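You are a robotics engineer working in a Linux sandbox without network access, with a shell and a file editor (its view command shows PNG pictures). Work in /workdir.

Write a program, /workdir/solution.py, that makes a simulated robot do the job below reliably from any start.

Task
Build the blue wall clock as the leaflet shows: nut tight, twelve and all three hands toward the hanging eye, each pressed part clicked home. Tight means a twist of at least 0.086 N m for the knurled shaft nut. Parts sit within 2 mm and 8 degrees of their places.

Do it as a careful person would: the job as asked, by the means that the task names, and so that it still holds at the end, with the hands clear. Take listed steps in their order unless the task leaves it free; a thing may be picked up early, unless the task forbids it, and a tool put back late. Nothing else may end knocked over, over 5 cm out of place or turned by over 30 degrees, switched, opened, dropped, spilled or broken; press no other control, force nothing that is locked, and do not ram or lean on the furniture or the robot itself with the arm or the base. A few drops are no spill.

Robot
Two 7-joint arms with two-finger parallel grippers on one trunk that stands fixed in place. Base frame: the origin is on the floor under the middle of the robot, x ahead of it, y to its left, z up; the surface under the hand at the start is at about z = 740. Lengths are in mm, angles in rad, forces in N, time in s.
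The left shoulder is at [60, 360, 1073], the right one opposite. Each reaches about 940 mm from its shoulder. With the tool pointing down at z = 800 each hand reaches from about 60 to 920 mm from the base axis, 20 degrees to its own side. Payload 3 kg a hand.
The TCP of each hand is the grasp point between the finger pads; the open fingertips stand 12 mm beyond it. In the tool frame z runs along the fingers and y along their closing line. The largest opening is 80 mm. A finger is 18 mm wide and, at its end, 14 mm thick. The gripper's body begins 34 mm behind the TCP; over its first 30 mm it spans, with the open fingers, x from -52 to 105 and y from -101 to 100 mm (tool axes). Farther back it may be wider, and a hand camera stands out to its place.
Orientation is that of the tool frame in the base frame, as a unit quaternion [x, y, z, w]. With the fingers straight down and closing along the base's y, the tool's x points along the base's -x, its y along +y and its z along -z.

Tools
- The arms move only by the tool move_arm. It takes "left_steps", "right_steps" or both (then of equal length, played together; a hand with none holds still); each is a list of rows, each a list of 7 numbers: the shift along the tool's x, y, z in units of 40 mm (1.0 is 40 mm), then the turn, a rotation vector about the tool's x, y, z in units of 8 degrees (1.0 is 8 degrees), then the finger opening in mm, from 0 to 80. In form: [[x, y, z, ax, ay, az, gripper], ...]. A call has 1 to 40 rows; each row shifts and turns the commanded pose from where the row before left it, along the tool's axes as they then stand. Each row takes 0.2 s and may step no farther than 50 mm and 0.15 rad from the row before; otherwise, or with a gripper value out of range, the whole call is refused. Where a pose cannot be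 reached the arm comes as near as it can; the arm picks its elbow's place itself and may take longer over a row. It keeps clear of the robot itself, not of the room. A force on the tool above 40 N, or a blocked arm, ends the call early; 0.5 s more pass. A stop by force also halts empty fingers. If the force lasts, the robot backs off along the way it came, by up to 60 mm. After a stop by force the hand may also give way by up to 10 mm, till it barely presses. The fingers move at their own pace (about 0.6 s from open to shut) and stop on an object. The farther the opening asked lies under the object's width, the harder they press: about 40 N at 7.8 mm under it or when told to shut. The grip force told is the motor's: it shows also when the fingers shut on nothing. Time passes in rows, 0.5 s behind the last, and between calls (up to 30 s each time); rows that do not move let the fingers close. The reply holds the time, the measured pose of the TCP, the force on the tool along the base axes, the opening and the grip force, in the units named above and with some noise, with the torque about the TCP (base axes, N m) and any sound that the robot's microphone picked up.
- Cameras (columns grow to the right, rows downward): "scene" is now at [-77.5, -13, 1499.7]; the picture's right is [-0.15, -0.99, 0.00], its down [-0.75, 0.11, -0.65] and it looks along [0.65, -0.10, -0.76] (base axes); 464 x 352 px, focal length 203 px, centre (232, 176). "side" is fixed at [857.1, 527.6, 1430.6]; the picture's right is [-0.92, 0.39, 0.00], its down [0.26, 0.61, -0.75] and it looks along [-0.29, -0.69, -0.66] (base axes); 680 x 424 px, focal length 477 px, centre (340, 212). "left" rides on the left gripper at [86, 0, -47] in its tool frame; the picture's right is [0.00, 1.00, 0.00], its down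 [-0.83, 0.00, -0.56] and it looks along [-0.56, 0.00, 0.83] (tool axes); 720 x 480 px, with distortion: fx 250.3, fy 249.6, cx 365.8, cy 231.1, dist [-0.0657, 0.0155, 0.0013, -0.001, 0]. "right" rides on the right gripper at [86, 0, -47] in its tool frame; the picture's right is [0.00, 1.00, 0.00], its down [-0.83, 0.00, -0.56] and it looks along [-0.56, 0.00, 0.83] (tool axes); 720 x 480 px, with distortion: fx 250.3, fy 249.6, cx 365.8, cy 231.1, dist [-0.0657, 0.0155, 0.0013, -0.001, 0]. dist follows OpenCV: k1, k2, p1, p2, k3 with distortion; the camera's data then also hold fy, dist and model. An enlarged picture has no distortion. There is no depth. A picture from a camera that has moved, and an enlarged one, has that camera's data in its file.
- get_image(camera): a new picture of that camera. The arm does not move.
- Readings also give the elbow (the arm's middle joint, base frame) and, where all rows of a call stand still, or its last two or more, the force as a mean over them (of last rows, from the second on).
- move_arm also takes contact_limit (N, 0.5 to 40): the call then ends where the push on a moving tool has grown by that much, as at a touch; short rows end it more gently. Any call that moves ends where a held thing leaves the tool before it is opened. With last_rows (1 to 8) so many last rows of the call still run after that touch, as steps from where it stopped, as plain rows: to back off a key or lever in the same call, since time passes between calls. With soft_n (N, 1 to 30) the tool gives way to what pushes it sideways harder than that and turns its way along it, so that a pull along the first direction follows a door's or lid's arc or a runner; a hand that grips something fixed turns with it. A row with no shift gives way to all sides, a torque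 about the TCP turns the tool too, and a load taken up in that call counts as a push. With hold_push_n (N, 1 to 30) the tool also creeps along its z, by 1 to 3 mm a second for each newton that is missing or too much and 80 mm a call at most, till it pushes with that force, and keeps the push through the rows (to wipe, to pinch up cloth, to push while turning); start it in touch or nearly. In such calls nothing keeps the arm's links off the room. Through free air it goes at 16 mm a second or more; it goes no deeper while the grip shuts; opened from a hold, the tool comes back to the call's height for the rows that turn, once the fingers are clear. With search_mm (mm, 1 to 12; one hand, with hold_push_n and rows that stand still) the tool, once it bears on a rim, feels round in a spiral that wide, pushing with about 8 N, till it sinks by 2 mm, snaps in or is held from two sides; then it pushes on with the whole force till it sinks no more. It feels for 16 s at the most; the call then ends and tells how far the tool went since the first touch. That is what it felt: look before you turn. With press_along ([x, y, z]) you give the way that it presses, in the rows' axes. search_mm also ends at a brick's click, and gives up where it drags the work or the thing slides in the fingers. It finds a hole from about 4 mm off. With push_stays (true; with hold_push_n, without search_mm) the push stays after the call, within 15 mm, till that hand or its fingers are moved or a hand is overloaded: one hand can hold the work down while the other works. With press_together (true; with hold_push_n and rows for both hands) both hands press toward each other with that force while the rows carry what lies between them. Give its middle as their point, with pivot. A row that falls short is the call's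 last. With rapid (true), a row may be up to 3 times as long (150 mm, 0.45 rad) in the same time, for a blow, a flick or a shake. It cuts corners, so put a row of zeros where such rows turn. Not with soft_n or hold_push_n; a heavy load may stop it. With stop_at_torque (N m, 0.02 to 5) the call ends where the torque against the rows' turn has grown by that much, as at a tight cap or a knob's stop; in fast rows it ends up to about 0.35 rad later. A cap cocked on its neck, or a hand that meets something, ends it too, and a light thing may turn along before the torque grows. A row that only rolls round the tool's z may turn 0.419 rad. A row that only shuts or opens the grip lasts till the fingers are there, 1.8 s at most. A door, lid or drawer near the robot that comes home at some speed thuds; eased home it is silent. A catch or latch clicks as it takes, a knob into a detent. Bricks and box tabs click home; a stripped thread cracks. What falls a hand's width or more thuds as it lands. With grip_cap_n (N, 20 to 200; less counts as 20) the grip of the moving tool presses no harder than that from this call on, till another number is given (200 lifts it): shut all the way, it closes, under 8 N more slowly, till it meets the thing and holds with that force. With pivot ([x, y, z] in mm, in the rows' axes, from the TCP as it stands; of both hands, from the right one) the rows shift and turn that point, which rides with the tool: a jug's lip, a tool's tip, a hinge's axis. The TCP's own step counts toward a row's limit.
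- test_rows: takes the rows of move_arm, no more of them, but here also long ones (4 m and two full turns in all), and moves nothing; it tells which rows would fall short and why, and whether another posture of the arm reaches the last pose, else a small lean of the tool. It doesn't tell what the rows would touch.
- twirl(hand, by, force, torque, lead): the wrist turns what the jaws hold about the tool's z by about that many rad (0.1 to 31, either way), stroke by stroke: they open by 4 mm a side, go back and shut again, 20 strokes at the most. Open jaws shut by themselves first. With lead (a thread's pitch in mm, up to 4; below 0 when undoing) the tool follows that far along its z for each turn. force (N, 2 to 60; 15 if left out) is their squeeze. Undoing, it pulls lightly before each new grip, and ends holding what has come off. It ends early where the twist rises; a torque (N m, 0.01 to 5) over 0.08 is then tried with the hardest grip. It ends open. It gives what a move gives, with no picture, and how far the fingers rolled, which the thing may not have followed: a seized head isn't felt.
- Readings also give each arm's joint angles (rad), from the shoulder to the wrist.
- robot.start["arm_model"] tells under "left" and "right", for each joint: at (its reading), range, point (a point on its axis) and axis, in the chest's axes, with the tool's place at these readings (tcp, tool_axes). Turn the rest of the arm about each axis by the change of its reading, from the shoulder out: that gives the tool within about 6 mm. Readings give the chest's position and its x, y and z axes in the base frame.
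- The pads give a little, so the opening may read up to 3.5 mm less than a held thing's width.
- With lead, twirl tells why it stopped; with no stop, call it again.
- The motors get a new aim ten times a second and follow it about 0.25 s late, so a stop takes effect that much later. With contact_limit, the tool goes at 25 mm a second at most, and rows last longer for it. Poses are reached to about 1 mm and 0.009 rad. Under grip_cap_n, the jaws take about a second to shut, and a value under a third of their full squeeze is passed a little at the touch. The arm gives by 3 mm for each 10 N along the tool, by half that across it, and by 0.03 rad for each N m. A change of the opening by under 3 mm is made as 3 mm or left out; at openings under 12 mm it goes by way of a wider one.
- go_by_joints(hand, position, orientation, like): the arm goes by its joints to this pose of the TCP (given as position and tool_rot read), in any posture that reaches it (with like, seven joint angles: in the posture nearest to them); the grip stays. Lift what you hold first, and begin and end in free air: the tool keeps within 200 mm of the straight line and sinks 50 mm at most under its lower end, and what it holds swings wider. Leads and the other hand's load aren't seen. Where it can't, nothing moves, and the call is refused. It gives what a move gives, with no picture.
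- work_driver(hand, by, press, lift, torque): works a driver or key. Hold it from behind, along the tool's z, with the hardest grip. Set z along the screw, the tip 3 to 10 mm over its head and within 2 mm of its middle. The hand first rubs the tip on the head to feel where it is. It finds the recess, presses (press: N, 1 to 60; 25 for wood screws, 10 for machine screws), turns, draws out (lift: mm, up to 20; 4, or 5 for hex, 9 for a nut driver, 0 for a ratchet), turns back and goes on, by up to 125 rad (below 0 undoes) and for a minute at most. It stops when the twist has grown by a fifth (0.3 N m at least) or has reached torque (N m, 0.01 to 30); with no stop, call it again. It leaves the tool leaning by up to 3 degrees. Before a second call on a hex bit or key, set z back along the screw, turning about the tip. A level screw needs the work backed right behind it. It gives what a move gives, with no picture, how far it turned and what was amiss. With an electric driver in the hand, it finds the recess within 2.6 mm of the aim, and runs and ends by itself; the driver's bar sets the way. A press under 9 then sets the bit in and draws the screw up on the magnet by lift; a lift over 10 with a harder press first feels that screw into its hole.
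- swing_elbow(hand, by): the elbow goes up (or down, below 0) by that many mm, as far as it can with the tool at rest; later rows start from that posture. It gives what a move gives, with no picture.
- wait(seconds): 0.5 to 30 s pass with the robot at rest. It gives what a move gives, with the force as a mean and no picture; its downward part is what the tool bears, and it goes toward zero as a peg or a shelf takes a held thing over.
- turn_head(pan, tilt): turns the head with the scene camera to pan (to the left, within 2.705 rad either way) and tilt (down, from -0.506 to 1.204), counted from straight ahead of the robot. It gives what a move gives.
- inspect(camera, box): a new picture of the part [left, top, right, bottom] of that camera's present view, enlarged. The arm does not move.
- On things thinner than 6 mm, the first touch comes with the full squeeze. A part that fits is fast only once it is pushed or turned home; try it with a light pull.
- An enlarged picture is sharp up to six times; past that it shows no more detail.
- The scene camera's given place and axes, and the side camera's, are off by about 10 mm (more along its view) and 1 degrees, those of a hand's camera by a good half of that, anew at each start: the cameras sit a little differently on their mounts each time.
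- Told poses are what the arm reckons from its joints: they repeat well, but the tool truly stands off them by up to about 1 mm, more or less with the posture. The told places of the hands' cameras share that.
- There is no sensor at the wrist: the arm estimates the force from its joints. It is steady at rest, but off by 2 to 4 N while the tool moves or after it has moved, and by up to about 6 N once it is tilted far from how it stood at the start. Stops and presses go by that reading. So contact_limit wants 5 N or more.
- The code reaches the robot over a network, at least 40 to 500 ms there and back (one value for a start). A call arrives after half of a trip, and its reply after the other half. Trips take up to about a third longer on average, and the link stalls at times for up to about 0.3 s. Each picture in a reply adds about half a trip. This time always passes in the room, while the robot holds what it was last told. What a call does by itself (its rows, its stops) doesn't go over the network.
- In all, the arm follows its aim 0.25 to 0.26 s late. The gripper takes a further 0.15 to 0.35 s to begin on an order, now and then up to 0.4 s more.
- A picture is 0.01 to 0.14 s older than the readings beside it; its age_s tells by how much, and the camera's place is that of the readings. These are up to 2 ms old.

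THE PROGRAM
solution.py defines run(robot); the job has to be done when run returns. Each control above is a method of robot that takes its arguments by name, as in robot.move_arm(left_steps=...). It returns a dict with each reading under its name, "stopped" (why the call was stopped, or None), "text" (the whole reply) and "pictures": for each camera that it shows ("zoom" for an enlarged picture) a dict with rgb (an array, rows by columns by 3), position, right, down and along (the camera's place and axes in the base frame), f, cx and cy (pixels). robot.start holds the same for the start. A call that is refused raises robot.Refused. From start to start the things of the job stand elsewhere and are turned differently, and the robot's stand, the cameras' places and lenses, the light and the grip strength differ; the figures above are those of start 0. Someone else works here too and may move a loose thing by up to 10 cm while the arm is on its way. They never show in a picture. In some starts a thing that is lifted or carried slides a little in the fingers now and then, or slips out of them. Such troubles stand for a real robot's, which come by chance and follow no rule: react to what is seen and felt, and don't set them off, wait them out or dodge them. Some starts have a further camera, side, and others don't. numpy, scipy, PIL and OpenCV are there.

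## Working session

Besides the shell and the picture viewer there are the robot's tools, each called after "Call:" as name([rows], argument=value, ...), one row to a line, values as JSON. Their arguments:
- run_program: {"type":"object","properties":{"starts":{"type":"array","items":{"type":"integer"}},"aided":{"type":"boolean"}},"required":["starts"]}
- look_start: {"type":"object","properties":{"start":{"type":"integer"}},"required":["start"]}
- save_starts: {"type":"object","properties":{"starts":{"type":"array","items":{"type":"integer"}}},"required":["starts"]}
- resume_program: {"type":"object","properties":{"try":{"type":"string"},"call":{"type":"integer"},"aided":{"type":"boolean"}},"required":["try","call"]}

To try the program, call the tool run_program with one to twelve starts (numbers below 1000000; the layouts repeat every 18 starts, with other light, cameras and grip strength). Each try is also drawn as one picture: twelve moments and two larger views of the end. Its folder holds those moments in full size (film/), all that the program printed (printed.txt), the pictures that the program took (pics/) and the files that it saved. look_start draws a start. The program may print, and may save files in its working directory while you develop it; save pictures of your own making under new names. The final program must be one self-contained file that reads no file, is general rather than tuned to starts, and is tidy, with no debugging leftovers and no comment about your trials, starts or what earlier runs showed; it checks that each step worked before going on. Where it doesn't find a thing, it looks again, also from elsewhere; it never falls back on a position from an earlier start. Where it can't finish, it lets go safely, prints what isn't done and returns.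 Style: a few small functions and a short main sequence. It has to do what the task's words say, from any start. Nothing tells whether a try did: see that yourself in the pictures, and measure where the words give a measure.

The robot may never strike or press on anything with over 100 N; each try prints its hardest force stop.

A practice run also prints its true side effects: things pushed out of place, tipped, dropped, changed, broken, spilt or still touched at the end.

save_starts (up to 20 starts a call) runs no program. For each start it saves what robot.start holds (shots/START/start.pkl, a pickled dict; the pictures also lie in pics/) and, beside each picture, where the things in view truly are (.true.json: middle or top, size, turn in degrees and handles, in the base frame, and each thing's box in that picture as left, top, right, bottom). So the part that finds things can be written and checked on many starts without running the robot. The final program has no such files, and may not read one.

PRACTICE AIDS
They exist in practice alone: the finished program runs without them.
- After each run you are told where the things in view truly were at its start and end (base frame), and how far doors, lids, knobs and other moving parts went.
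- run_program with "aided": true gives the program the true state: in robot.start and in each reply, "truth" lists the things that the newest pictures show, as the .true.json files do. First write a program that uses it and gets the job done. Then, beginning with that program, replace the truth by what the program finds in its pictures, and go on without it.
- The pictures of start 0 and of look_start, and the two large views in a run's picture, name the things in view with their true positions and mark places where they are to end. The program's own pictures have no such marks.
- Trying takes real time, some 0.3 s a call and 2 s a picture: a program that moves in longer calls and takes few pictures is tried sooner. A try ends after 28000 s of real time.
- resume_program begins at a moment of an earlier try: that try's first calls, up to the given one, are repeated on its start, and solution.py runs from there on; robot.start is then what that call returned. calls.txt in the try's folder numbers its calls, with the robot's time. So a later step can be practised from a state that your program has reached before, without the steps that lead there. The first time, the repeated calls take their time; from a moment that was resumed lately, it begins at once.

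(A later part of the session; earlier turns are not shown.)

```bash
cd /workdir && cat src/e_bench.py
```

```text
# ---------------------------------------------------------------- looking

SURE = 0.45
SURVEY = 'case', 'dial', 'battery', 'rubber', 'brass', 'nut', 'movement', 'long', 'sweep', 'short', 'stud', 'bezel'
LOOKOUTS = (0, 0), (-130, 0), (0, 220), (0, -220), (100, 0)


def see(arm, part, guess, within, turn=5.0, variants=(pose(),), depth=0.0, side=2.0):
    """Looks for a part so many mm and degrees around a guess: its pose, how sure that is, and the sight."""
    sight = arm.view(arm.look(carry(guess, part.outline), within + 5)), part.edges
    step = 2.0 if part.size > 25 and within > 4 else 1.0
    yaws = around(min(turn, part.period / 2), math.degrees(2 * step / part.size))
    turns = [variant @ pose(yaw=yaw) for variant in variants for yaw in yaws]
    m, agree = locate([sight], guess, (within, within, depth), part.slack(side), turns, step, part.patience())
    return unrolled(m) if part.rolls else m, agree, sight


def spot(arm, part, guess, within, turn=5.0):
    """Looks for a loose part, whose height may be in doubt."""
    eye = (arm.tool @ arm.mount)[:3, 3]
    pitch = min(12, (eye[2] - guess[2, 3]) * (2.0 if part.size > 25 else 1.0) / part.size)
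    return see(arm, part, guess, within, turn, part.variants(guess, eye, part.doubt, pitch))


def see_in_hand(arm, part):
    """Finds anew how a part lies in the fingers."""
    view = View(arm.look(carry(arm.tool @ arm.grasp, part.outline), 8), np.eye(4), arm.mount, arm.width)
    small = part.size < 20
    slack = 0.1 if small else 1.5, 2, 1.5, part.size / 25, part.size / 25, 2 if part.period else 0
    grasp, agree = fit([(view, part.edges)], arm.grasp, slack, 1.5)
    if agree < SURE + 0.2:
        hinge = pose(*arm.grasp[:3, 3] * small)
        swings = [inv(arm.grasp) @ hinge @ pose(pitch=angle) @ inv(hinge) @ arm.grasp for angle in around(15, 3)]
        slid, better = locate([(view, part.edges)], arm.grasp, (0 if small else 4, 1, 5), slack, swings)
        if better > max(SURE, agree) + 0.15:
            grasp, agree = slid, better
    if agree > SURE - 0.1:
        arm.grasp = grasp


def overlook(arm, part, m, yaw):
    """Brings the camera over a part at a pose, the tool at this yaw."""
    points = carry(m, part.outline)
    centre = (points.min(0) + points.max(0)) / 2
    radius = norm(points - centre, axis=1).max()
    arm.travel(arm.near(raised(tool_down(centre, yaw), 55 + 0.75 * radius) @ pose(x=0.3 * radius - 62)))


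def sight_up(arm, part, guess, tool):
    """Finds a part exactly, looking from above and then from just over a pose of the tool."""
    straight = lambda m: m if lean_of(m) > 6 else level(m)
    overlook(arm, part, guess, yaw_of(tool))
    first, agree, above = spot(arm, part, guess, 8)
    if agree > SURE:
        turn = wrap(yaw_of(first) - yaw_of(guess)) * bool(part.period)
        near = pose(*first[:3, 3], np.clip(turn, -25, 25)) @ pose(*-guess[:3, 3]) @ tool
        arm.travel(raised(near, 24 + part.doubt / 4), 0)
        second, agree, beside = see(arm, part, first, 1, 0, part.variants(first, above[0].eye, 3 + part.doubt / 3, 1.5))
        if agree > SURE - 0.15:
            second[:3, 3] = meet([above[0].eye, beside[0].eye], [first[:3, 3], second[:3, 3]])
            m = fit([above, beside], second, part.slack(), 1)[0]
            return straight(unrolled(m) if part.rolls else m)
    raise Missing('it is not where it was')


def seek(arm, part, near, free=lambda point: True):
    """Looks for a part from one lookout after another, first near a point; free tells where it can be."""
    for offset in LOOKOUTS:
        centre = near + (*offset, 0)
        arm.travel(arm.near(tool_down((*centre[:2], TABLE + 270), 0) @ pose(pitch=15), 640))
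        for radius in (130, 330):
            part.view = arm.view(arm.look([centre], radius))
            found = [(score / (1 + (norm(m[:3, 3] - near) / 400) ** 2), m)
                     for score, m in likely_poses(part.view, part, centre, radius) if free(m[:2, 3])]
            for _, guess in sorted(found, key=lambda pair: -pair[0])[:3]:
                m, agree, _ = spot(arm, part, guess, 14 if part.size > 60 else 6, 12 if len(part.patches) > 1 else 180)
                if agree > SURE + 0.15 and free(m[:2, 3]):
                    return m
    raise Stuck(f'the {part.name} is not to be seen')


def examine(arm, part):
    """Looks at a fallen part from its side, which tells which way up it lies."""
    sides = [tool_down((*part.pose[:2, 3], TABLE + 42), yaw_of(part.pose) + turn) @ pose(x=30) for turn in (0, 180)]
    for tool in sorted(sides, key=arm.effort):
        with contextlib.suppress(Missing):
            if arm.effort(tool) < OUT_OF_REACH and part.doubt:
                part.pose, part.doubt = sight_up(arm, part, part.pose, tool), 0


def clutter(part, tool, grip):
    """How mottled the picture is where the fingers come down and close."""
    ways = np.outer((-1, 1), np.arange(grip.width / 2 + 3, grip.opening / 2 + 16, 2)).flat
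    points = carry(tool, list(itertools.product(around(10, 2), ways, [grip.pose[2, 3]])))
    logs = np.log(part.view.sample(part.view.pixels(points)[None])[0] + 6)
    return (logs - 0.7 * logs[:, 1:2]).std(0).sum()


# ---------------------------------------------------------------- the bench

SHIFTS = sorted(itertools.product(range(-120, 31, 10), range(-120, 121, 10)), key=norm)

# An arm takes a part, which lies at first, with a grip; the placer's tool ends at last.
Plan = collections.namedtuple('Plan', 'cost arm grip first placer last', defaults=(None, None))


def cost_of(plan):
    return plan.cost


def best_plan(takings, part, frame):
    """The easiest way to take a part to its seat in a clock at this pose."""
    def onward(plan):
        placer, grip = plan.arm, plan.grip
        while grip.then:
            placer, grip = placer.other, grip.then
        ends = [m @ grip.pose for m in part.ways_in(frame)] if grip.fits else [placer.stand_by()]
        last = min(ends, key=placer.effort)
        return plan._replace(cost=plan.cost + placer.effort(last), placer=placer, last=last)

    return min(map(onward, takings), key=cost_of)


class Bench:
    """The arms, the parts, and the clock as far as it is built."""

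    def __init__(self, robot):
        self.arms = [Arm(robot, 'left'), Arm(robot, 'right')]
        self.arms[1].other, self.arms[0].other = self.arms
        self.parts = kit()
        self.case, self.movement, _, _, self.dial = self.parts[:5]
        self.case.inside = True
        self.built = [self.case]
        self.above = None       # the working arm's last sight of the clock from above

    def use(self, arm):
        """One arm works at a time; the other waits aside."""
        if arm is not self.arm:
            self.arm.park()
            self.above = None
        self.arm = arm
        return arm

    def loose(self):
        return [part for part in self.parts if not part.inside]

    def others(self, part):
        for other in self.built[1:]:
            other.pose = self.seat(other)
        return [other for other in self.parts if other is not part]

    def mark(self):
        """The part that the clock is found by."""
        return self.dial if self.dial.inside else self.movement if self.movement.home else self.case

    def seat(self, part):
        return self.case.pose @ part.seat

    def survey(self):
        for arm in self.arms[::-1]:
            if not any(arm.calibrate() for _ in range(3)):
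                raise Stuck(f'the {arm.side} camera does not show its fingers')
        self.arms[1].park()
        near, known = (620, 60), []
        for part in sorted(self.parts, key=lambda part: SURVEY.index(part.name.split()[0])):
            free = lambda point: all(other.distance(point) > 6 for other in known)
            part.pose = part.source = seek(self.arm, part, np.r_[near, TABLE + part.rest], free)
            part.stand = pose(*part.pose[:2, 3], TABLE + 19) if part.rest > 15 else None
            near = part.pose[:2, 3]
            known.append(part)

    def find_again(self, part):
        """Seeks a part that has been moved or has fallen, be it into the clock."""
        alike = [other for other in self.others(part) if other.size < 60 and other is not self.movement
                 and (not other.inside or other.edges is part.edges or other.tight)]
        taken = [carry(self.case.pose, (0, EYE, 0))[:2], *(other.pose[:2, 3] for other in alike)]
        part.doubt, part.astray = 22, True
        part.pose = seek(self.arm, part, np.r_[part.pose[:2, 3], TABLE + 20],
                         lambda point: norm(np.subtract(taken, point), axis=1).min() > 6)
        if any(grip.then for grip in part.grips):
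            examine(self.arm, part)

    def see_clock(self, within, turn=5.0, turned=0.0, earlier=None):
        """Finds the clock anew from where the camera is, with the help of an earlier sight; returns its own."""
        mark = self.mark()
        m, agree, sight = see(self.arm, mark, self.seat(mark) @ pose(yaw=turned), within, turn)
        if agree > SURE - 0.1:
            self.case.pose = (fit([earlier, sight], m, mark.slack(), 1)[0] if earlier else m) @ inv(mark.seat)
            return sight

    def find_clock(self, yaw):
        """Looks down on the clock, the tool at this yaw to it, and seeks it if it has been moved."""
        mark = self.mark()
        for _ in range(3):
            overlook(self.arm, mark, self.seat(mark), yaw_of(self.case.pose) + yaw)
            self.above = self.see_clock(8)
            if self.above:
                return
            self.case.pose = seek(self.arm, mark, self.seat(mark)[:3, 3]) @ inv(mark.seat)
        raise Stuck('the clock is not to be seen')

    def obstacles(self, part):
        """Points on the other parts and on the posts that parts stand on."""
        shaft = line((0, 0, 17), (0, 0, 38))[:, :3]
        points = [carry(other.pose, other.outline) for other in self.others(part)]
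        points += [carry(other.stand, circle(6, 0, n=8)[:, :3]) for other in self.parts if other.stand is not None]
        return np.vstack([*points, carry(self.movement.pose, shaft[:0] if part is self.movement else shaft)])

    def takings(self, part, tried=()):
        """For each arm and grip, the easiest way to take a part; tried are the tool's poses that failed."""
        obstacles = self.obstacles(part)

        def taking(arm, grip, first):
            tool = part.grip_at(first, grip)
            x, y, z = carry(inv(tool), obstacles).T
            hit = (abs(x) < 10.5) & (abs(y) > grip.width / 2) & (abs(y) < grip.opening / 2 + 16) & (z < TIP - 1.5)
            cost = arm.effort(tool) + grip.opening + 8 * (arm is not self.arm) + 300 * hit.any()
            cost += 20 * slant_of(first @ grip.pose)
            cost += sum(150 * (norm((tool - m)[:2, 3]) < 6) * (tool[:3, 1] @ m[:3, 1]) ** 8 for m in tried)
            if part.astray:
                cost += 250 * clutter(part, tool, grip) + 200 * abs(tool[:3, 1] @ first[:3, 2])
            return Plan(cost, arm, grip, first)

        if not part.fit_grips():
            raise Stuck(f'the {part.name} lies so that it cannot be taken')
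        return [min((taking(arm, grip, part.pose @ twin) for twin in part.twins), key=cost_of)
                for arm, grip in itertools.product(self.arms, part.fit_grips())]

    def has_room(self, part, m):
        """Whether a part could lie at a pose, clear of the clock, the loose parts, and the boards and stands."""
        points = carry(m, part.outline)[:, :2]
        things = [(other.pose, other.margin) for other in [self.case, *self.loose()] if other is not part]
        things += [(other.source, other.margin) for other in self.built[1:] if other.rest > 12]
        return all(norm(points - at[:2, 3], axis=1).min() > margin + 8 for at, margin in things)

    def free_place(self, part):
        """Where the hand in the fingers can be laid down: on the mat, near where the movement lay."""
        for shift in SHIFTS:
            places = [pose(*self.movement.source[:2, 3] + shift, TABLE + 1.4, yaw) @ pose(y=-20) for yaw in range(0, 360, 45)]
            for m in sorted(places, key=lambda m: self.arm.effort(m @ inv(self.arm.grasp))):
                if self.has_room(part, m) and self.arm.effort(m @ inv(self.arm.grasp)) < OUT_OF_REACH:
                    return m
        raise Stuck(f'there is no room to lay the {part.name} down')
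```

```bash
cd /workdir && cat src/f_steps.py src/z_debug.py y5.py
```

```text
# ---------------------------------------------------------------- the steps

WEIGHT_ON_NUT = 10


def holding(arm, part, m):
    """The pose of the tool that brings the part in its fingers to a pose."""
    tool = m @ inv(arm.grasp)
    return tool if part.size > 25 and 1.2 < slant_of(tool) < 45 else upright(tool, m[:3, 3])


def grab(bench, part, plan, deeper=0.0):
    """Takes a part in the fingers where it lies."""
    arm, grip = bench.use(plan.arm), plan.grip
    arm.opening = float(grip.opening)
    seen = sight_up(arm, part, plan.first, part.grip_at(plan.first, grip))
    part.pose = min((seen @ twin for twin in part.twins), key=lambda m: angle_between(m, plan.first))
    if grip not in part.fit_grips() or angle_between(part.pose, plan.first) > 25:
        raise Trouble('it lies otherwise than thought')
    goal = raised(part.grip_at(part.pose, grip), -deeper)
    foot = carry(part.pose, part.outline)[:, 2].min()
    arm.move(raised(goal, 13))
    arm.settle(raised(goal, 13))
    arm.lower(arm.tool[2, 3] - goal[2, 3], 3, 8)
    if arm.tool[2, 3] > max(goal[2, 3] + 3.5, foot + TIP + 2):
        raise Trouble('the fingers do not get down beside it')
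    if arm.force[2] > 6:
        arm.ease()
    arm.take(part, grip)


def room_needed(bench, part, takings):
    """The least shift of the clock after which an arm can bring a part into it."""
    def serves(frame, reach):
        plan = best_plan(takings, part, frame)
        return plan.cost < OUT_OF_REACH and plan.placer.span(plan.last) < reach

    if not serves(bench.case.pose, REACH - 10):
        for reach, shift in itertools.product((REACH - 35, REACH - 15), SHIFTS):
            if bench.has_room(bench.case, pose(*shift) @ bench.case.pose) and serves(pose(*shift) @ bench.case.pose, reach):
                return pose(*shift)


def draw_nearer(bench, shift):
    """Slides the clock over the mat, held by its wall."""
    bench.find_clock(-yaw_of(bench.case.pose))
    handle = bench.dial if bench.dial.inside else bench.case
    handle.pose = bench.seat(handle)
    plan = best_plan(bench.takings(handle), handle, shift @ bench.case.pose)
    grab(bench, handle, plan)
    plan.arm.move(shift @ plan.arm.tool, step=6, contact_limit=15)
    bench.case.pose = level(plan.arm.tool @ plan.arm.grasp) @ inv(handle.seat)
    plan.arm.release()


def pick(bench, part, tried):
    shift = room_needed(bench, part, bench.takings(part, tried))
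    if shift is not None:
        draw_nearer(bench, shift)
    plan = best_plan(bench.takings(part, tried), part, bench.case.pose)
    arm = bench.use(plan.arm)
    if part.size < 60 and not plan.grip.then:
        bench.find_clock(yaw_of(plan.last) - yaw_of(bench.case.pose))
    tried.append(part.grip_at(plan.first, plan.grip))
    grab(bench, part, plan, min(1.0, 0.5 * (len(tried) - 1)))
    part.source, part.doubt = part.pose, 0
    see_in_hand(arm, part)
    arm.lift(9, step=3)
    tried.pop()


def lay_down(arm, part, m):
    """Lays the part in the fingers down at a pose."""
    arm.travel(raised(holding(arm, part, m), 20))
    arm.lower(21)
    part.pose = m
    arm.release()


def hand_over(bench, part):
    """Holds a part out sideways for the other hand to take."""
    giver, taker, grip = bench.arm, bench.arm.other, bench.arm.hold.then
    giver.travel(giver.stand_by())
    giver.move(tool_down(MEETING, yaw_of(giver.tool)) @ pose(pitch=-90))
    part.pose = min((giver.tool @ giver.grasp @ twin for twin in part.twins),
                    key=lambda m: (m @ grip.pose)[:3, 1] @ giver.tool[:3, 1])
    taker.opening = float(grip.opening)
    taker.travel(taker.stand_by())
    try:
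        reach_for(taker, part, grip)
        giver.grasp, bench.arm, bench.above = None, taker, None
    finally:
        idle = bench.arm.other
        idle.grip(idle.width + 8)
        idle.move(back(idle.tool, 60), idle.stand_by())
        idle.park()
    taker.move(taker.stand_by())


def reach_for(arm, part, grip):
    """Takes a part that the other hand holds out."""
    goal = lambda: part.pose @ grip.pose
    arm.move(back(goal(), 90), back(goal(), 50) @ pose(x=-55))
    see(arm, part, part.pose, 3, 0, depth=3)
    arm.move(back(goal(), 20))
    see(arm, part, part.pose, 3, 0, depth=3)
    arm.settle(back(goal(), 9))
    arm.move(back(goal(), -2 * grip.fits), step=1.5, contact_limit=6)
    see(arm, part, part.pose, 3, 0, depth=3)
    arm.take(part, grip)


def bring_over(bench, part, fresh):
    """Carries a part low to a hair over its seat, and returns that seat in the clock's frame."""
    arm = bench.arm
    seat = inv(bench.case.pose) @ min(part.ways_in(bench.case.pose), key=lambda m: arm.effort(m @ inv(arm.grasp)))
    over = lambda height: holding(arm, part, raised(bench.case.pose @ seat, height))
    if part.size > 60 or not fresh:
        bench.find_clock(yaw_of(over(0)) - yaw_of(bench.case.pose))
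        see_in_hand(arm, part)
    clear = TABLE + 54 + max(TIP, arm.grasp[2, 3])
    arm.travel(over(max(part.hover + 6, clear - over(0)[2, 3])), clear)
    if part.size < 60 and not bench.see_clock(1, 0, earlier=bench.above) and (fresh or not part.rolls):
        raise Trouble('the clock is not where it was')
    see_in_hand(arm, part)
    arm.move(over(part.hover))
    arm.settle(over(part.hover), arm.grasp[:3, 3])
    return seat


def insert(bench, part, fresh):
    """Brings the part in the fingers to its seat, feels for the way in, and lets it go."""
    arm = bench.arm
    seat = bring_over(bench, part, fresh)
    height = lambda: (arm.tool @ arm.grasp - bench.case.pose @ seat)[2, 3]
    arm.sounds = part.sounds = []
    if not part.tight:
        arm.lower(part.hover + 1.5)
    if height() > part.rim:
        arm.stay(1, hold_push_n=8, search_mm=3)
    if height() > part.rim + part.soft and not arm.sounds:
        raise Trouble('it did not go in')
    if part.tight:
        arm.press(part.clicks)
    part.pose = arm.tool @ arm.grasp
    arm.release()
    part.inside, part.home = True, len(part.sounds) >= max(1, part.clicks) and part.sounds[-1] != 'pop'


def push_home(bench, part):
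    """Presses on a part with the fingertips; one that does not click is only touched down."""
    point, opening = part.push
    options = [(arm, part.seat @ raised(tool_down(point, yaw), TIP)) for arm in bench.arms for yaw in (90, -90)]
    arm, tool = min(options, key=lambda o: o[0].effort(bench.case.pose @ o[1]) + 8 * (o[0] is not bench.arm))
    bench.use(arm).opening = float(opening)
    bench.find_clock(yaw_of(tool))
    arm.travel(raised(bench.case.pose @ tool, 25), 0)
    arm.settle(raised(bench.case.pose @ tool, 13))
    arm.sounds = []
    arm.lower(15)
    if part.clicks:
        arm.press(max(1, part.clicks - len(part.sounds)))
    arm.ease()
    arm.lift(35)
    part.sounds = part.sounds + arm.sounds
    part.home = bool(part.sounds) and arm.sounds[-1:] != ['pop']


def screw_down(bench, nut):
    """Turns the nut, pressing so that the clock stays, till the hardest grip slips down it or the clock gives way."""
    arm = bench.arm
    for _ in range(14):
        axis = carry(bench.seat(nut), (0, 0, 14.8))
        start = tool_down(axis, 100 + bearing(axis, arm.shoulder))
        arm.opening = 28.0
        arm.travel(raised(start, 3), 0)
        arm.settle(start)
        arm.grip(0, grip_cap_n=200)
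        arm.stay(0.8, hold_push_n=WEIGHT_ON_NUT)
        if abs(arm.width - nut.grips[0].width) > 2:
            raise Trouble('the fingers did not close on it')
        heading = yaw_of(bench.case.pose)
        for _ in range(4):
            height = arm.tool[2, 3]
            arm.play([(0, 0, 0, 0, 0, 75 / 8 / 5)] * 5, hold_push_n=WEIGHT_ON_NUT)
            if not bench.see_clock(3, 40, -35):
                raise Trouble('the dial is not seen')
            if height - arm.tool[2, 3] > 1.2 or wrap(heading - yaw_of(bench.case.pose)) > 12:
                return arm.release(12)
        arm.ease()
        arm.grip(28)
    raise Trouble('it does not get tight')


def height_in_seat(bench, part):
    """Looks how far over its seat a part lies, if need be once more from above; infinite if it is not seen there."""
    for again in (False, True):
        if again or not bench.see_clock(4):
            bench.find_clock(yaw_of(bench.arm.tool) - yaw_of(bench.case.pose))
        seat = bench.seat(part)
        m, agree, _ = see(bench.arm, part, raised(seat, part.rim / 2), 1, depth=2 + part.rim / 2, side=0.3)
        x, y, z = (inv(seat) @ m)[:3, 3]
        if agree > SURE - 0.1 and math.hypot(x, y) < 2.5 and abs(wrap(yaw_of(m) - yaw_of(seat), part.period or 1)) < 7:
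            part.pose = m
            return z
    return math.inf


def check(bench, part):
    height = height_in_seat(bench, part)
    if height == math.inf:
        raise (Trouble if part.home else Missing)('it is not seen in its seat')
    return height


def fasten(bench, part):
    """Makes a part fast that has been put into its place."""
    if part.name == 'nut':
        check(bench, part)
        screw_down(bench, part)
        if check(bench, part) > 2.8:
            raise Trouble('it is not down yet')
    elif part.clicks:
        check(bench, part)
        if not part.home:
            push_home(bench, part)
            if not part.home:
                raise Trouble('it has not clicked')
            check(bench, part)
    elif height_in_seat(bench, part) > 1.2:
        push_home(bench, part)
        if check(bench, part) > 4:
            part.inside = False
            raise Trouble('it hangs on the shaft')


def recover(bench, part, troubles):
    """Gets clear after a step has failed, and finds out where the part is."""
    arm = bench.arm
    arm.read(arm.robot.wait(seconds=0.6))
    if arm.holds():
        arm.ease()
        arm.lift(30)
        if len(troubles) % 3 == 0:
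            lay_down(arm, part, part.source)
        return
    slipped = arm.grasp is not None
    if slipped:
        part.pose = arm.tool @ arm.grasp
    arm.release()
    if slipped or isinstance(troubles[-1], Missing):
        part.inside = slipped and norm((part.pose - bench.seat(part))[:2, 3]) < 3 and part is not bench.dial
        if not part.inside:
            bench.find_again(part)


def advance(bench, part, tried):
    """Brings a part into its place, or a stage nearer to it."""
    fresh = not bench.arm.holds()
    if fresh:
        pick(bench, part, tried)
    if bench.arm.hold.then:
        hand_over(bench, part)
    elif bench.arm.hold.fits:
        insert(bench, part, fresh)
    else:
        lay_down(bench.arm, part, bench.free_place(part))


def build_in(bench, part):
    """Puts a part into the clock and makes it fast; a step that fails is tried again."""
    tried, troubles = [], []
    while len(troubles) < 8:
        try:
            if troubles:
                recover(bench, part, troubles)
            while not part.inside:
                advance(bench, part, tried)
            fasten(bench, part)
            return bench.built.append(part)
        except Trouble as trouble:
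            print(f'{part.name}: {trouble}')
            troubles.append(trouble)
    raise Stuck(f'the {part.name} is not fast in its place')


def withdraw(bench):
    """Lays down what is still in the fingers and takes the hand away."""
    with contextlib.suppress(Trouble):
        if bench.arm.holds():
            bench.arm.lift(30)
            lay_down(bench.arm, bench.loose()[0], bench.loose()[0].source)
    with contextlib.suppress(Trouble):
        bench.arm.release()
        bench.arm.park()


def run(robot):
    bench = Bench(robot)
    try:
        bench.survey()
        for part in bench.loose():
            build_in(bench, part)
        print('The clock is built.')
    except (Trouble, Stuck, robot.Refused) as reason:
        print(f'Stopped: {reason}. Not done:', ', '.join(part.name for part in bench.parts if part not in bench.built))
    withdraw(bench)


# ---- development only
import pickle, time, traceback, sys
_LOG = open('log.txt', 'w'); _N = [0]; _SEEN = []
def say(*a):
    print(*[np.round(x, 2) if isinstance(x, (np.ndarray, float)) else x for x in a], file=_LOG, flush=True)
_print = print
def print(*a, **k):
    _print(*a, **k)
    if 'file' not in k: say('!!', *a)
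def ps(m):
    r = Rotation.from_matrix(m[:3, :3]).as_euler('ZYX', degrees=True)
    if abs(r[2]) > 90: r = Rotation.from_matrix((m @ pose(pitch=180))[:3, :3]).as_euler('ZYX', degrees=True)
    return '[%.2f %.2f %.2f | %.1f %.1f %.1f]' % (*m[:3, 3], *r)
class Spy:
    def __init__(self, robot): self._r = robot; self.start = robot.start; self.Refused = robot.Refused; self.truth = {}
    def __getattr__(self, name):
        def call(**kw):
            rep = getattr(self._r, name)(**kw); _N[0] += 1; self.last = rep; self.kw = kw
            if name == 'inspect':
                self.zoom = _N[0]
                h = re.findall('heard.*', rep['text'])
                if h: say('  inspect', h)
            return rep
        return call
_read = Arm.read
def _r(self, reply):
    _read(self, reply)
    if reply is not self.robot.start:
        extra = [l for l in reply['text'].split('\n') if l and not re.match(r'(time|left_|right_|chest|head |left joints|right joints|truth|stops so far)', l)]
        opts = ' '.join(f'{k[:7]}={v}' for k, v in self.robot.kw.items() if not k.endswith('steps'))
        say(f"  #{_N[0]} t{reply['time']:.1f} {self.side[0]}", ps(self.tool), 'w%.1f/%.0f' % (self.width, self.opening), 'g%.0f' % reply[self.side + '_gripper_force'], 'F', *self.force.round(1), 'Mz', reply[self.side + '_moment'][2], opts, '|', ' | '.join(extra)[:300])
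    return reply
Arm.read = _r
_vinit = View.__init__
def _vi(self, picture, tool, mount, opening=None):
    _vinit(self, picture, tool, mount, opening); self.meta = dict(call=_N[0], tool=tool.copy(), mount=mount, opening=opening, f=picture['f'], cx=picture['cx'], cy=picture['cy']); _LAST[0] = self
_LAST = [None]
View.__init__ = _vi
def _note(kind, name, view, m, agree, **kw):
    _SEEN.append(dict(view.meta, kind=kind, name=name, m=m, agree=agree, **kw)); pickle.dump(_SEEN, open('seen.pkl', 'wb'))
_see = see
def see(arm, part, guess, within, *a, **k):
    t0 = time.time(); m, agree, sight = _see(arm, part, guess, within, *a, **k)
    who = sys._getframe(1).f_code.co_name
    if who == 'spot': who = sys._getframe(2).f_code.co_name
    say(f'see#{_N[0]} {who} {part.name}', ps(m), 'q%.2f' % agree, 'moved', ps(inv(guess) @ m), '%.1fs' % (time.time() - t0))
    _note(who, part.name, sight[0], m, agree, guess=guess); return m, agree, sight
_sih = see_in_hand
def see_in_hand(arm, part):
    g0 = arm.grasp; _sih(arm, part); v = _LAST[0]
    q = fit([(v, part.edges)], arm.grasp, (.01,) * 3 + (0,) * 3, .1)[1]
    say(f'hand#{_N[0]} {part.name}', ps(pose(pitch=180) @ arm.grasp), 'q%.2f' % q, 'was', ps(pose(pitch=180) @ g0), 'free', fit([(v, part.edges)], arm.grasp, (3, 3, 3, 0, 0, 0), 1)[0][:3, 3]); _note('hand', part.name, v, arm.grasp, q, guess=g0)
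_lp = likely_poses
def likely_poses(view, part, centre, radius):
    out = _lp(view, part, centre, radius); _note('wide', part.name, view, np.eye(4), 0, centre=centre, radius=radius)
    say(f'likely#{_N[0]} {part.name} r{radius}', [(round(float(s), 2), int(m[0, 3]), int(m[1, 3])) for s, m in sorted(out, key=lambda p: -p[0])[:6]]); return out
_cal = Arm.calibrate
def _c(self):
    ok = _cal(self); say('cal', self.side, ok, ps(inv(CAMERA) @ self.mount)); return ok
Arm.calibrate = _c
_B = [None]
def _state(bench):
    return dict(call=_N[0], arm=bench.arm.side, built=[p.name for p in bench.built], parts={p.name: (p.pose, p.source, p.home, p.inside, p.doubt, p.stand, p.sounds, p.astray) for p in bench.parts},
                arms={a.side: dict(mount=a.mount, opening=a.opening, lens={k: v for k, v in a.lens.items() if k != 'rgb'}, grasp=a.grasp, held_width=a.held_width, hold=a.hold and a.hold.__dict__ | dict(then=None)) for a in bench.arms})
_STATES = {}
def _wrap(name):
    f = globals()[name]
    def g(bench, *a, **k):
        _B[0] = bench; tag = f"{name} {getattr(a[0], 'name', '')}"
        say(f'==== #{_N[0]}', tag, 'clock', ps(bench.case.pose))
        _STATES[_N[0], tag] = _state(bench); pickle.dump(_STATES, open('states.pkl', 'wb'))
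        out = f(bench, *a, **k)
        if name == 'recover' and 'truth' in bench.arm.robot.last: say('   truth', [(t['name'], t['centre'], t['yaw'], t['tilt']) for t in bench.arm.robot.last['truth'] if t['name'].split()[-1] == a[0].name.split()[0 if 'stud' in a[0].name else -1] or a[0].name in t['name']])
        if name == 'fasten': say('   sounds', a[0].name, a[0].sounds)
        if name == 'height_in_seat': say('   check z %.2f' % out)
        if name == 'grab': say('   grabbed', ps(a[0].pose), 'cost %.0f' % a[1].cost, a[1].arm.side)
        return out
    globals()[name] = g
for _n in 'build_in grab draw_nearer insert push_home screw_down fasten height_in_seat recover hand_over'.split(): _wrap(_n)
def _off(name):
    f = getattr(Arm, name)
    def g(self, *a, **k):
        out = f(self, *a, **k); b = _B[0]
        if b and len(b.built) < 15 and (name != 'stay' or 'search_mm' in k):
            p = b.parts[len(b.built)]
            if self.grasp is not None:
                d = inv(b.seat(p)) @ self.tool @ self.grasp
                if norm(d[:3, 3]) < 40: say(f'   off after {name}', ps(d))
            elif name != 'settle':
                d = inv(b.seat(p)) @ self.tool @ pose(z=TIP)
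                if norm(d[:3, 3]) < 40: say(f'   tips after {name}', ps(d))
        return out
    setattr(Arm, name, g)
for _n in 'settle lower stay press'.split(): _off(_n)
def restore(robot, run_dir, call):
    S = [s for (c, tag), s in pickle.load(open(f'/workdir/runs/{run_dir}/states.pkl', 'rb')).items() if c == call][0]
    _N[0] = call; rep = robot.wait(seconds=.5)
    robot.start = dict(rep, pictures={k: a['lens'] for k, a in S['arms'].items()})
    bench = Bench(robot)
    for a in bench.arms:
        a.__dict__.update(S['arms'][a.side])
        if a.side == S['arm']: bench.arm = a
    for p in bench.parts: p.pose, p.source, p.home, p.inside, p.doubt, p.stand, p.sounds, p.astray = S['parts'][p.name]
    for p in bench.parts: p.view = View(dict(rgb=np.zeros((9, 9, 3)), f=1, cx=1, cy=1), np.eye(4), np.eye(4))
    bench.built = [p for p in bench.parts if p.name in S['built']]; _B[0] = bench
    return bench
_run = run
def run(robot):
    try: main(Spy(robot))
    except BaseException: say(traceback.format_exc()); raise
main = _run

def which(robot):
    for k in range(18):
        s = pickle.load(open(f'/workdir/shots/{k}/start.pkl', 'rb'))
        if np.allclose(s['left_position'], robot.start['left_position'], atol=.3) and np.allclose(s['right_position'], robot.start['right_position'], atol=.3): return k

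TRUE = {'stud':'hour stud','short':'short clock hand','long':'long clock hand','sweep':'sweep hand'}
def truth(arm, part, near):
    T = [t for t in arm.robot.wait(seconds=.5).get('truth', []) if t['name'] == TRUE[part.name.split()[0]]]
    if T:
        t = min(T, key=lambda t: norm(t['centre'] - near)); say('TRUTH', part.name, t['centre'], 'yaw', t['yaw'], 'tilt', t['tilt'], 'in tool', carry(inv(arm.tool), t['centre']))
_rf = reach_for
def reach_for(arm, part, grip):
    try: _rf(arm, part, grip)
    finally:
        arm.robot.get_image(camera='scene'); arm.robot.get_image(camera=arm.side)
        truth(arm, part, part.pose[:3, 3]); say('   believed', ps(part.pose), 'in tool', carry(inv(arm.tool), part.pose[:3, 3]))

def upset(bench, part, how):
    """Lay or drop a part the wrong way up."""
    pick(bench, part, []); arm = bench.arm; home = part.source
    if how == 'flip':
        if 'stud' in part.name: nxt = Grip(FLIP @ tool_down((0, 0, 15), 0), 14, 2.2, fits=False)
        else:
            g = [g for g in part.grips if g.then and np.allclose(g.pose, FLIP @ arm.hold.pose)][0].then
            nxt = Grip(FLIP @ g.pose, g.opening, g.width, fits=False)
        arm.hold = dataclasses.replace(arm.hold, then=nxt)
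        hand_over(bench, part); arm = bench.arm
        arm.grasp = arm.grasp @ FLIP; m = bench.free_place(part); arm.grasp = arm.grasp @ FLIP
        lay_down(arm, part, raised(m, 1.5 * ('stud' in part.name)) @ FLIP)
    else:
        m = bench.free_place(part)
        arm.travel(raised(holding(arm, part, m), how + 7)); arm.stay(.4); arm.grasp = None; arm.grip(arm.width + 6); part.pose = m; arm.lift(30)
    return home

def trials(robot, k):
    bench = Bench(robot); bench.survey(); P = {p.name: p for p in bench.parts}
    globals()['room_needed'] = lambda *a: None; Bench.find_clock = lambda *a: None; bench.case.pose0 = bench.case.pose
    _bp = best_plan
    globals()['best_plan'] = lambda t, p, f: _bp(t, p, pose(*p.stand[:2, 3], TABLE))
    order = {0: [('stud at 12', 'flip'), ('long hand', 'flip')], 1: [('stud at 12', 3), ('stud at 3', 40), ('sweep hand', 'flip')],
             2: [('short hand', 'flip'), ('stud at 12', 45), ('stud at 3', 30)]}[k % 3]
    for name, how in order:
        part = P[name]; say('TRIAL', name, how); tried = []; troubles = [Missing()]
        try: home = upset(bench, part, how)
        except Trouble as e: say('UPSET FAILED', e); home = part.source; troubles = [e]
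        while len(troubles) < 4:
            try:
                recover(bench, part, troubles); say('FOUND', ps(part.pose), 'lean %.0f' % lean_of(part.pose)); truth(bench.arm, part, part.pose[:3, 3])
                while True:
                    if not bench.arm.holds(): pick(bench, part, tried)
                    if bench.arm.hold.then: hand_over(bench, part)
                    elif bench.arm.hold.fits: break
                    else: lay_down(bench.arm, part, bench.free_place(part))
                arm = bench.arm; see_in_hand(arm, part); truth(arm, part, carry(arm.tool, arm.grasp[:3, 3]))
                if 'stud' in name: home = pose(*home[:3, 3], yaw_of(arm.tool @ arm.grasp))
                arm.travel(raised(holding(arm, part, home), 20)); arm.settle(raised(holding(arm, part, home), 9), arm.grasp[:3, 3]); arm.lower(10)
                if (arm.tool @ arm.grasp - home)[2, 3] > 3: arm.stay(1, hold_push_n=8, search_mm=3)
                say('HOME', ps(inv(home) @ arm.tool @ arm.grasp)); arm.release(); part.pose = home
                robot.get_image(camera=arm.side); truth(arm, part, home[:3, 3])
                break
            except Trouble as e:
                print('trouble', e); troubles.append(e)
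    withdraw(bench)

def main(robot):
    k = which(robot); say('START', k)
    trials(robot, k)
```

```bash
cd /workdir && cat lg.sh at.sh; for s in 3 9 8 7 5; do echo "== $s"; grep -n -B3 "fingers did not close" runs/021_start$s/log.txt | cut -c1-200 | head -24; done
```

```text
#!/bin/bash
# lg.sh RUN FROMCALL TOCALL
awk -v a=$2 -v b=${3:-99999} '{ if (match($0,/#[0-9]+/)) n=substr($0,RSTART+1,RLENGTH-1)+0; if (n>=a && n<=b) print }' runs/${1/_/_start}/log.txt | sed -E 's/ Mz [-0-9.]*//; s/stopped in row ([0-9]+) \((left|right) hand\): the force on the tool changed by as much as was asked; the commanded pose is now the measured one/TOUCH/; s/; the commanded pose is now the measured one//; s/ moved \[/ d[/; s/ [0-9.]+s$//; s/ +\| *$//; s/([0-9]\.[0-9])0 /\1 /g; s/ t[0-9.]+ / /; s/ -?0\.[0-4] -?0\.[0-4]\]/]/g' | cut -c1-${W:-200}
#!/bin/bash
# at.sh RUN PATTERN FROM TO [nth]: log around a pattern's call number
n=$(awk -v p="$2" -v k=${5:-1} '{ if (match($0,/#[0-9]+/)) n=substr($0,RSTART+1,RLENGTH-1)+0; if (index($0,p) && ++c==k) {print n; exit} }' runs/${1/_/_start}/log.txt)
./lg.sh $1 $((n+$3)) $((n+$4)) | sed -E 's/ free \[.*//; s/stopped in row ([0-9]+) \((left|right) hand\): the force on the tool changed.*/TOUCH/; s/ clock \[.*//'
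== 3
181-  #166 t199.8 l [427.00 19.20 941.70 | 179.6 89.2 -89.6] w8.4/9 g0 F -5.9 0.4 1.7 Mz -0.34  | 
182-  #167 t200.7 l [429.40 70.90 942.30 | -5.4 -89.4 -85.0] w9.4/9 g0 F 0.9 0.2 0.0 Mz -0.19  | stopped in row 2 (right hand): the held thing left the tool; the commanded pose is now the measured one
183-  #168 t206.4 l [420.20 520.50 1080.10 | 0.1 0.0 -0.0] w9.4/9 g0 F -1.5 -0.6 -1.0 Mz 0.11  | 
184:UPSET FAILED the fingers did not close on it
== 9
241-  #233 t310.4 l [429.50 17.80 943.10 | -71.9 89.8 18.8] w3.2/8 g0 F 2.3 -5.6 1.5 Mz -0.4  | 
242-  #234 t311.7 l [429.20 79.50 942.00 | -83.8 -88.4 -6.5] w3.2/8 g0 F 0.9 -6.0 1.6 Mz -0.16  | stopped in row 3 (right hand): the held thing left the tool; the commanded pose is now the measured on
243-  #235 t317.3 l [420.10 520.40 1080.50 | -0.0 -0.0 0.3] w4.1/8 g0 F 0.3 0.2 -1.0 Mz -0.34  | 
244:UPSET FAILED the fingers did not close on it
== 8
104-  #104 t122.5 l [431.00 18.10 942.90 | -24.4 -88.9 -66.4] w9.6/10 g0 F 1.3 0.9 -1.4 Mz -0.08  | 
105-  #105 t123.6 l [431.30 75.90 942.60 | -42.0 -88.7 -49.1] w9.9/10 g0 F -2.4 0.2 -2.3 Mz 0.18  | stopped in row 3 (right hand): the held thing left the tool; the commanded pose is now the measured 
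106-  #106 t129.5 l [420.40 521.00 1079.90 | 0.2 0.1 -0.1] w9.9/10 g0 F 0.3 -0.1 0.9 Mz 0.09  | 
107:UPSET FAILED the fingers did not close on it
== 7
213-  #197 t212.5 l [429.10 17.60 944.80 | -11.5 -89.7 -78.9] w9.2/8 g0 F -3.0 -0.4 -1.6 Mz 0.01  | 
214-  #198 t215.9 l [429.40 170.40 920.10 | -90.0 0.3 -0.2] w9.2/8 g0 F -1.7 1.3 1.3 Mz 0.06  | 
215-  #199 t219.3 l [419.50 520.70 1079.40 | 0.2 -0.1 -0.3] w9.2/8 g0 F 0.9 0.3 1.1 Mz 0.15  | 
216:UPSET FAILED the fingers did not close on it
--
243-  #223 t250.1 l [431.70 18.70 943.50 | -82.1 -89.6 -8.3] w8.8/8 g0 F -3.5 0.1 -2.3 Mz 0.01  | 
244-  #224 t253.5 l [429.80 169.60 919.60 | -89.9 0.2 -0.1] w8.8/8 g0 F -0.2 0.8 1.2 Mz 0.2  | 
245-  #225 t256.8 l [419.40 521.00 1078.80 | -0.1 0.2 -0.2] w8.8/8 g0 F 0.3 -0.2 0.4 Mz -0.05  | 
246:!! trouble the fingers did not close on it
--
273-  #249 t287.2 l [429.70 18.60 943.50 | -134.9 -89.7 45.1] w8.8/8 g0 F -1.0 -1.1 0.2 Mz -0.32  | 
274-  #250 t290.6 l [429.80 169.70 920.40 | -90.0 -0.2 0.1] w8.8/8 g0 F -2.4 0.0 0.8 Mz -0.09  | 
275-  #251 t293.9 l [420.30 519.70 1080.70 | 0.1 0.0 -0.1] w8.8/8 g0 F -2.0 0.3 0.7 Mz 0.01  | 
276:!! trouble the fingers did not close on it
== 5
```

```bash
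cd /workdir && W=190 ./lg.sh 021_3 152 168; echo; W=190 ./lg.sh 021_9 220 235; echo; W=190 ./lg.sh 021_8 90 106; echo;  W=190 ./lg.sh 021_7 183 198
```

```text
  #152 l [428.8 169.7 919.8 | -90.2] w20.4/20 g0 F 0.5 0.9 0.8
  #153 l [430.2 70.4 997.0 | 179.9 89.4 -89.9] w20.4/20 g0 F 0.6 1.7 -0.7
see#154 reach_for long hand [428.46 13.82 919.27 | -2.4 0.5 89.8] q0.84 d[-0.74 -0.34 -1.92 | -0.0 -2.1 0.0]
  #155 l [430.0 39.1 941.8 | -121.1 89.3 -30.8] w20.4/20 g0 F 1.6 1.3 -0.2
see#156 reach_for long hand [428.75 12.74 919.54 | 0.3 0.5 89.8] q0.51 d[-0.45 -0.08 -0.84 | 0.0 0.6 -0.0]
  #157 l [429.7 30.8 941.7 | -135.1 89.4 -44.9] w20.4/20 g0 F 2.1 1.1 -0.1
  #158 l [429.4 29.1 941.7 | -135.1 89.4 -44.9] w20.4/20 g0 F 2.6 1.4 -1.4
  #159 l [429.6 19.7 941.7 | -135.1 89.4 -44.9] w20.4/20 g0 F 0.8 1.9 -1.6 contact=6
see#160 reach_for long hand [428.89 13.51 917.94 | 0.6 0.5 89.8] q0.49 d[-0.3 -1.68 -1.62 | 0.0 0.9 -0.0]
  #161 l [429.2 19.8 941.7 | -8.2 -89.6 -82.0] w1.7/0 g31 F -0.9 2.3 -0.8 grip_ca=200.0
  #162 l [429.0 19.8 941.8 | -8.2 -89.6 -82.0] w0.7/0 g30 F -2.2 2.4 -0.8
TRUTH long hand [430.0, 13.0, 943.0] yaw -3.0 tilt 90 in tool [-1.21  1.01  6.8 ]
   believed [429.2 11.9 919.62 | -0.3 0.5 89.8] in tool [22.17  0.38  7.92]
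  #166 l [427.0 19.2 941.7 | 179.6 89.2 -89.6] w8.4/9 g0 F -5.9 0.4 1.7
  #167 l [429.4 70.9 942.3 | -5.4 -89.4 -85.0] w9.4/9 g0 F 0.9 0.2 0.0  | stopped in row 2 (right hand): the held thing left the tool
  #168 l [420.2 520.5 1080.1 | 0.1] w9.4/9 g0 F -1.5 -0.6 -1.0
UPSET FAILED the fingers did not close on it
==== #168 recover long hand clock [558.46 8.05 738.81 | -94.0]

see#220 reach_for long hand [429.85 9.75 919.78 | 178.9 -0.1 90.0] q0.91 d[1.12 -0.52 0.57 | 0.0 -0.5 0.0]
  #221 l [428.5 37.2 942.5 | -67.2 89.6 23.6] w20.0/20 g0 F 1.0 -4.5 2.8
see#222 reach_for long hand [427.59 8.51 920.6 | 179.4 -0.1 90.0] q0.18 d[-1.12 0.3 1.83 | -0.0]
  #223 l [428.9 28.8 942.6 | -90.3 89.8 0.3] w20.0/20 g0 F 1.3 -5.3 1.6
  #224 l [428.9 28.0 942.7 | -71.9 89.8 18.8] w20.0/20 g0 F 0.7 -5.1 2.4
  #225 l [429.0 26.8 942.8 | -90.4 89.9 0.4] w20.0/20 g0 F 1.2 -5.6 1.9
  #226 l [428.7 17.7 942.9 | -71.9 89.8 18.8] w20.0/20 g0 F 2.0 -5.9 1.0 contact=6
see#227 reach_for long hand [428.74 10.57 923.0 | 179.3 -0.1 90.0] q0.16 d[-0.0 2.7 -0.24 | 0.0]
  #228 l [429.4 17.9 943.1 | -90.3 89.8 0.3] w0.0/0 g31 F 2.9 -5.7 1.6 grip_ca=200.0
  #229 l [429.4 17.9 943.1 | -71.9 89.8 18.8] w0.0/0 g31 F 3.0 -5.7 1.5
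TRUTH long hand [428.0, 10.0, 943.0] yaw 0.0 tilt 90 in tool [ 0.12 -1.31  7.91]
   believed [428.73 10.33 920.3 | 179.4 -0.1 90.0] in tool [22.82 -0.61  7.51]
  #233 l [429.5 17.8 943.1 | -71.9 89.8 18.8] w3.2/8 g0 F 2.3 -5.6 1.5
  #234 l [429.2 79.5 942.0 | -83.8 -88.4 -6.5] w3.2/8 g0 F 0.9 -6.0 1.6  | stopped in row 3 (right hand): the held thing left the tool
  #235 l [420.1 520.4 1080.5 | -0.0] w4.1/8 g0 F 0.3 0.2 -1.0
UPSET FAILED the fingers did not close on it
==== #235 recover long hand clock [690.84 26.65 740.29 | -81.5]

  #90 l [432.9 67.1 998.6 | -45.4 -89.1 -45.4] w19.8/20 g0 F -1.8 1.4 -3.3
see#91 reach_for short hand [428.07 13.38 921.22 | 178.7 -0.7 89.4] q0.77 d[-2.22 1.14 -2.78 | 0.0]
  #92 l [430.1 37.8 942.8 | -51.7 -89.3 -39.1] w19.8/20 g0 F -2.4 1.7 -2.5
see#93 reach_for short hand [427.62 11.18 921.0 | 178.2 -0.7 89.4] q0.32 d[-2.63 0.93 -0.56 | 0.0 -0.9 0.0]
  #94 l [430.6 29.0 942.6 | -50.6 -89.1 -40.2] w19.8/20 g0 F -2.6 1.6 -2.2
  #95 l [430.2 27.6 943.0 | -51.7 -89.3 -39.1] w19.8/20 g0 F -2.8 2.3 -1.7
  #96 l [431.3 26.9 942.7 | -51.7 -89.3 -39.1] w19.8/20 g0 F -2.3 2.7 -1.5
  #97 l [430.0 18.2 942.8 | -24.4 -88.9 -66.4] w19.8/20 g0 F -0.8 1.7 -0.8 contact=6
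see#98 reach_for short hand [429.59 7.38 920.21 | 177.7 -0.7 89.4] q0.15 d[-0.59 0.21 3.21 | 0.0 -1.4 0.0]
  #99 l [430.1 18.3 942.7 | -27.2 -88.7 -64.1] w1.9/0 g41 F -2.9 1.1 -0.7 grip_ca=200.0
  #100 l [430.2 18.3 942.8 | -26.0 -88.8 -65.3] w1.6/0 g41 F -2.1 1.0 -0.8
TRUTH short hand [430.0, 12.0, 936.0] yaw -2.0 tilt 90 in tool [6.74 0.07 6.36]
   believed [430.23 10.59 920.03 | 179.1 -0.7 89.4] in tool [22.69  0.64  7.91]
  #104 l [431.0 18.1 942.9 | -24.4 -88.9 -66.4] w9.6/10 g0 F 1.3 0.9 -1.4
  #105 l [431.3 75.9 942.6 | -42.0 -88.7 -49.1] w9.9/10 g0 F -2.4 0.2 -2.3  | stopped in row 3 (right hand): the held thing left the tool
  #106 l [420.4 521.0 1079.9 | 0.2] w9.9/10 g0 F 0.3 -0.1 0.9
UPSET FAILED the fingers did not close on it
==== #106 recover short hand clock [678.25 126.42 739.22 | 148.2]

  #183 l [430.6 169.2 919.7 | -90.2 -0.2 0.5] w20.4/20 g0 F -1.6 0.7 1.4
  #184 l [431.6 67.8 999.3 | -34.6 -89.1 -55.2] w20.4/20 g0 F -0.6 -0.6 -3.6
see#185 reach_for sweep hand [429.64 11.11 921.07 | 178.9 -0.3 89.8] q0.92 d[0.57 -0.45 -0.98 | 0.0 -1.1 0.0]
  #186 l [428.7 37.3 944.1 | -90.0 90.0 0.0] w20.4/20 g0 F -3.7 -1.5 -1.6
see#187 reach_for sweep hand [429.35 10.84 920.93 | 178.1 -0.3 89.8] q0.83 d[0.28 -0.6 -0.71 | 0.0 -1.9 0.0]
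  #188 l [428.9 28.8 944.9 | -90.0 90.0 0.0] w20.4/20 g0 F -2.4 0.5 -1.5
  #189 l [429.1 26.7 943.6 | -89.8 90.0 0.0] w20.4/20 g0 F -2.1 0.4 -1.9
  #190 l [429.0 17.7 944.8 | -45.2 -89.9 -45.2] w20.4/20 g0 F -3.0 -0.2 -1.6 contact=6
see#191 reach_for sweep hand [429.28 11.17 920.51 | 179.7 -0.3 89.8] q0.67 d[0.21 -1.02 -1.03 | 0.0]
  #192 l [429.1 17.7 944.8 | -90.5 90.0 0.0] w0.3/0 g34 F -2.1 -0.1 -1.6 grip_ca=200.0
  #193 l [429.1 17.6 944.8 | -90.5 90.0 0.0] w0.3/0 g34 F -2.0 -0.1 -1.4
TRUTH sweep hand [429.0, 10.0, 941.0] yaw 0.0 tilt 90 in tool [ 3.8  -0.04  7.6 ]
   believed [429.07 10.13 921.52 | 180.0 -0.3 89.8] in tool [23.28  0.03  7.47]
  #197 l [429.1 17.6 944.8 | -11.5 -89.7 -78.9] w9.2/8 g0 F -3.0 -0.4 -1.6
  #198 l [429.4 170.4 920.1 | -90.0] w9.2/8 g0 F -1.7 1.3 1.3
```

```bash
cd /workdir && cat sh.py; grep -n "hand_over\|TRIAL\|FOUND\|HOME\|TRUTH\|believed" runs/021_start5/log.txt | cut -c1-180
```

```text
# sh.py RUN call[,call..] [width] -> /tmp/a.png : seen entries drawn
import sys
from sv import *
import lib
def show(run,calls,size=520,crop=60,raw=False):
    S=load(run); ims=[]
    for c in calls:
        e=[e for e in S if e['call']==c][-1]; v=vw(run,e)
        if raw or e['kind']=='wide':
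            im=np.clip(v.rgb,0,255).astype(np.uint8); im=cv2.resize(im,None,fx=size/im.shape[1],fy=size/im.shape[1],interpolation=cv2.INTER_AREA)
        else: im=lib.draw(v,e['m'],P[e['name']].edges,crop,size)
        im=im.copy(); cv2.putText(im,f"{run[4:]} #{c} {e['name']} {e['agree']:.2f}",(4,14),0,.45,(255,255,0),1); ims.append(im)
    return ims
if __name__=='__main__':
    ims=[]; size=int(sys.argv[1]); cols=int(sys.argv[2])
    for a in sys.argv[3:]:
        run,cs=a.split(':'); raw=run.endswith('r'); run=run.rstrip('r'); run=run.replace('_','_start')
        ims+=show(run,[int(c) for c in cs.split(',')],size,raw=raw)
    H=max(i.shape[0] for i in ims); W=max(i.shape[1] for i in ims); rows=-(-len(ims)//cols)
    out=np.zeros((rows*H,cols*W,3),np.uint8)
    for k,i in enumerate(ims): out[k//cols*H:k//cols*H+i.shape[0],k%cols*W:k%cols*W+i.shape[1]]=i
    Image.fromarray(out).save('/tmp/a.png')
72:TRIAL short hand flip
86:==== #85 hand_over short hand clock [713.87 133.84 738.35 | -91.2 -0.0 -0.0]
101:TRUTH short hand [430.0, 12.0, 936.0] yaw 0.0 tilt 90 in tool [7.07 0.53 5.83]
102:   believed [429.97 10.29 920.91 | 179.7 -0.2 89.8] in tool [22.15  0.55  7.6 ]
125:FOUND [517.83 124.74 741.83 | -45.4 -0.3 -4.1] lean 176
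126:TRUTH short hand [529.0, 136.0, 741.0] yaw 135.0 tilt 176 in tool [-30.3   15.69  67.88]
139:==== #133 hand_over short hand clock [713.87 133.84 738.35 | -91.2 -0.0 -0.0]
153:TRUTH short hand [430.0, -11.0, 935.0] yaw 0.0 tilt 90 in tool [6.76 0.47 6.64]
154:   believed [429.51 -9.75 918.96 | 179.7 -0.6 89.6] in tool [22.81  0.81  7.76]
177:TRUTH short hand [530.0, 137.0, 750.0] yaw -45.0 tilt 1 in tool [-14.19   0.27  10.82]
183:HOME [-0.61 -0.18 -0.70 | 0.3 -0.8 0.1]
187:TRUTH short hand [513.0, -87.0, 760.0] yaw -88.0 tilt 0 in tool [-13.52   0.61  46.7 ]
188:TRIAL stud at 12 45
219:FOUND [521.76 109.32 748.58 | -1.5 0.0 0.0] lean 0
220:TRUTH stud at 12 [521.0, 109.0, 745.0] yaw -134.0 tilt 0 in tool [-30.53  -0.47  66.48]
235:TRUTH stud at 12 [521.0, 109.0, 754.0] yaw -134.0 tilt 0 in tool [ 4.08  0.08 12.39]
241:HOME [-0.68 2.85 -1.24 | -0.4 -0.3 0.3]
246:TRUTH stud at 12 [493.0, 11.0, 761.0] yaw -133.0 tilt 0 in tool [ 3.59  0.42 44.33]
247:TRIAL stud at 3 30
279:FOUND [521.61 108.86 747.89 | -3.8 0.0 0.0] lean 0
280:TRUTH stud at 3 [522.0, 109.0, 745.0] yaw -43.0 tilt 0 in tool [-31.71   0.47  66.9 ]
294:TRUTH stud at 3 [521.0, 109.0, 753.0] yaw -43.0 tilt 0 in tool [-3.42  0.35 12.61]
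299:HOME [0.01 0.18 -0.31 | 0.1 -0.3 -0.2]
303:TRUTH stud at 3 [495.0, -32.0, 761.0] yaw -43.0 tilt 0 in tool [-4.090e+00  3.000e-02  4.762e+01]
```

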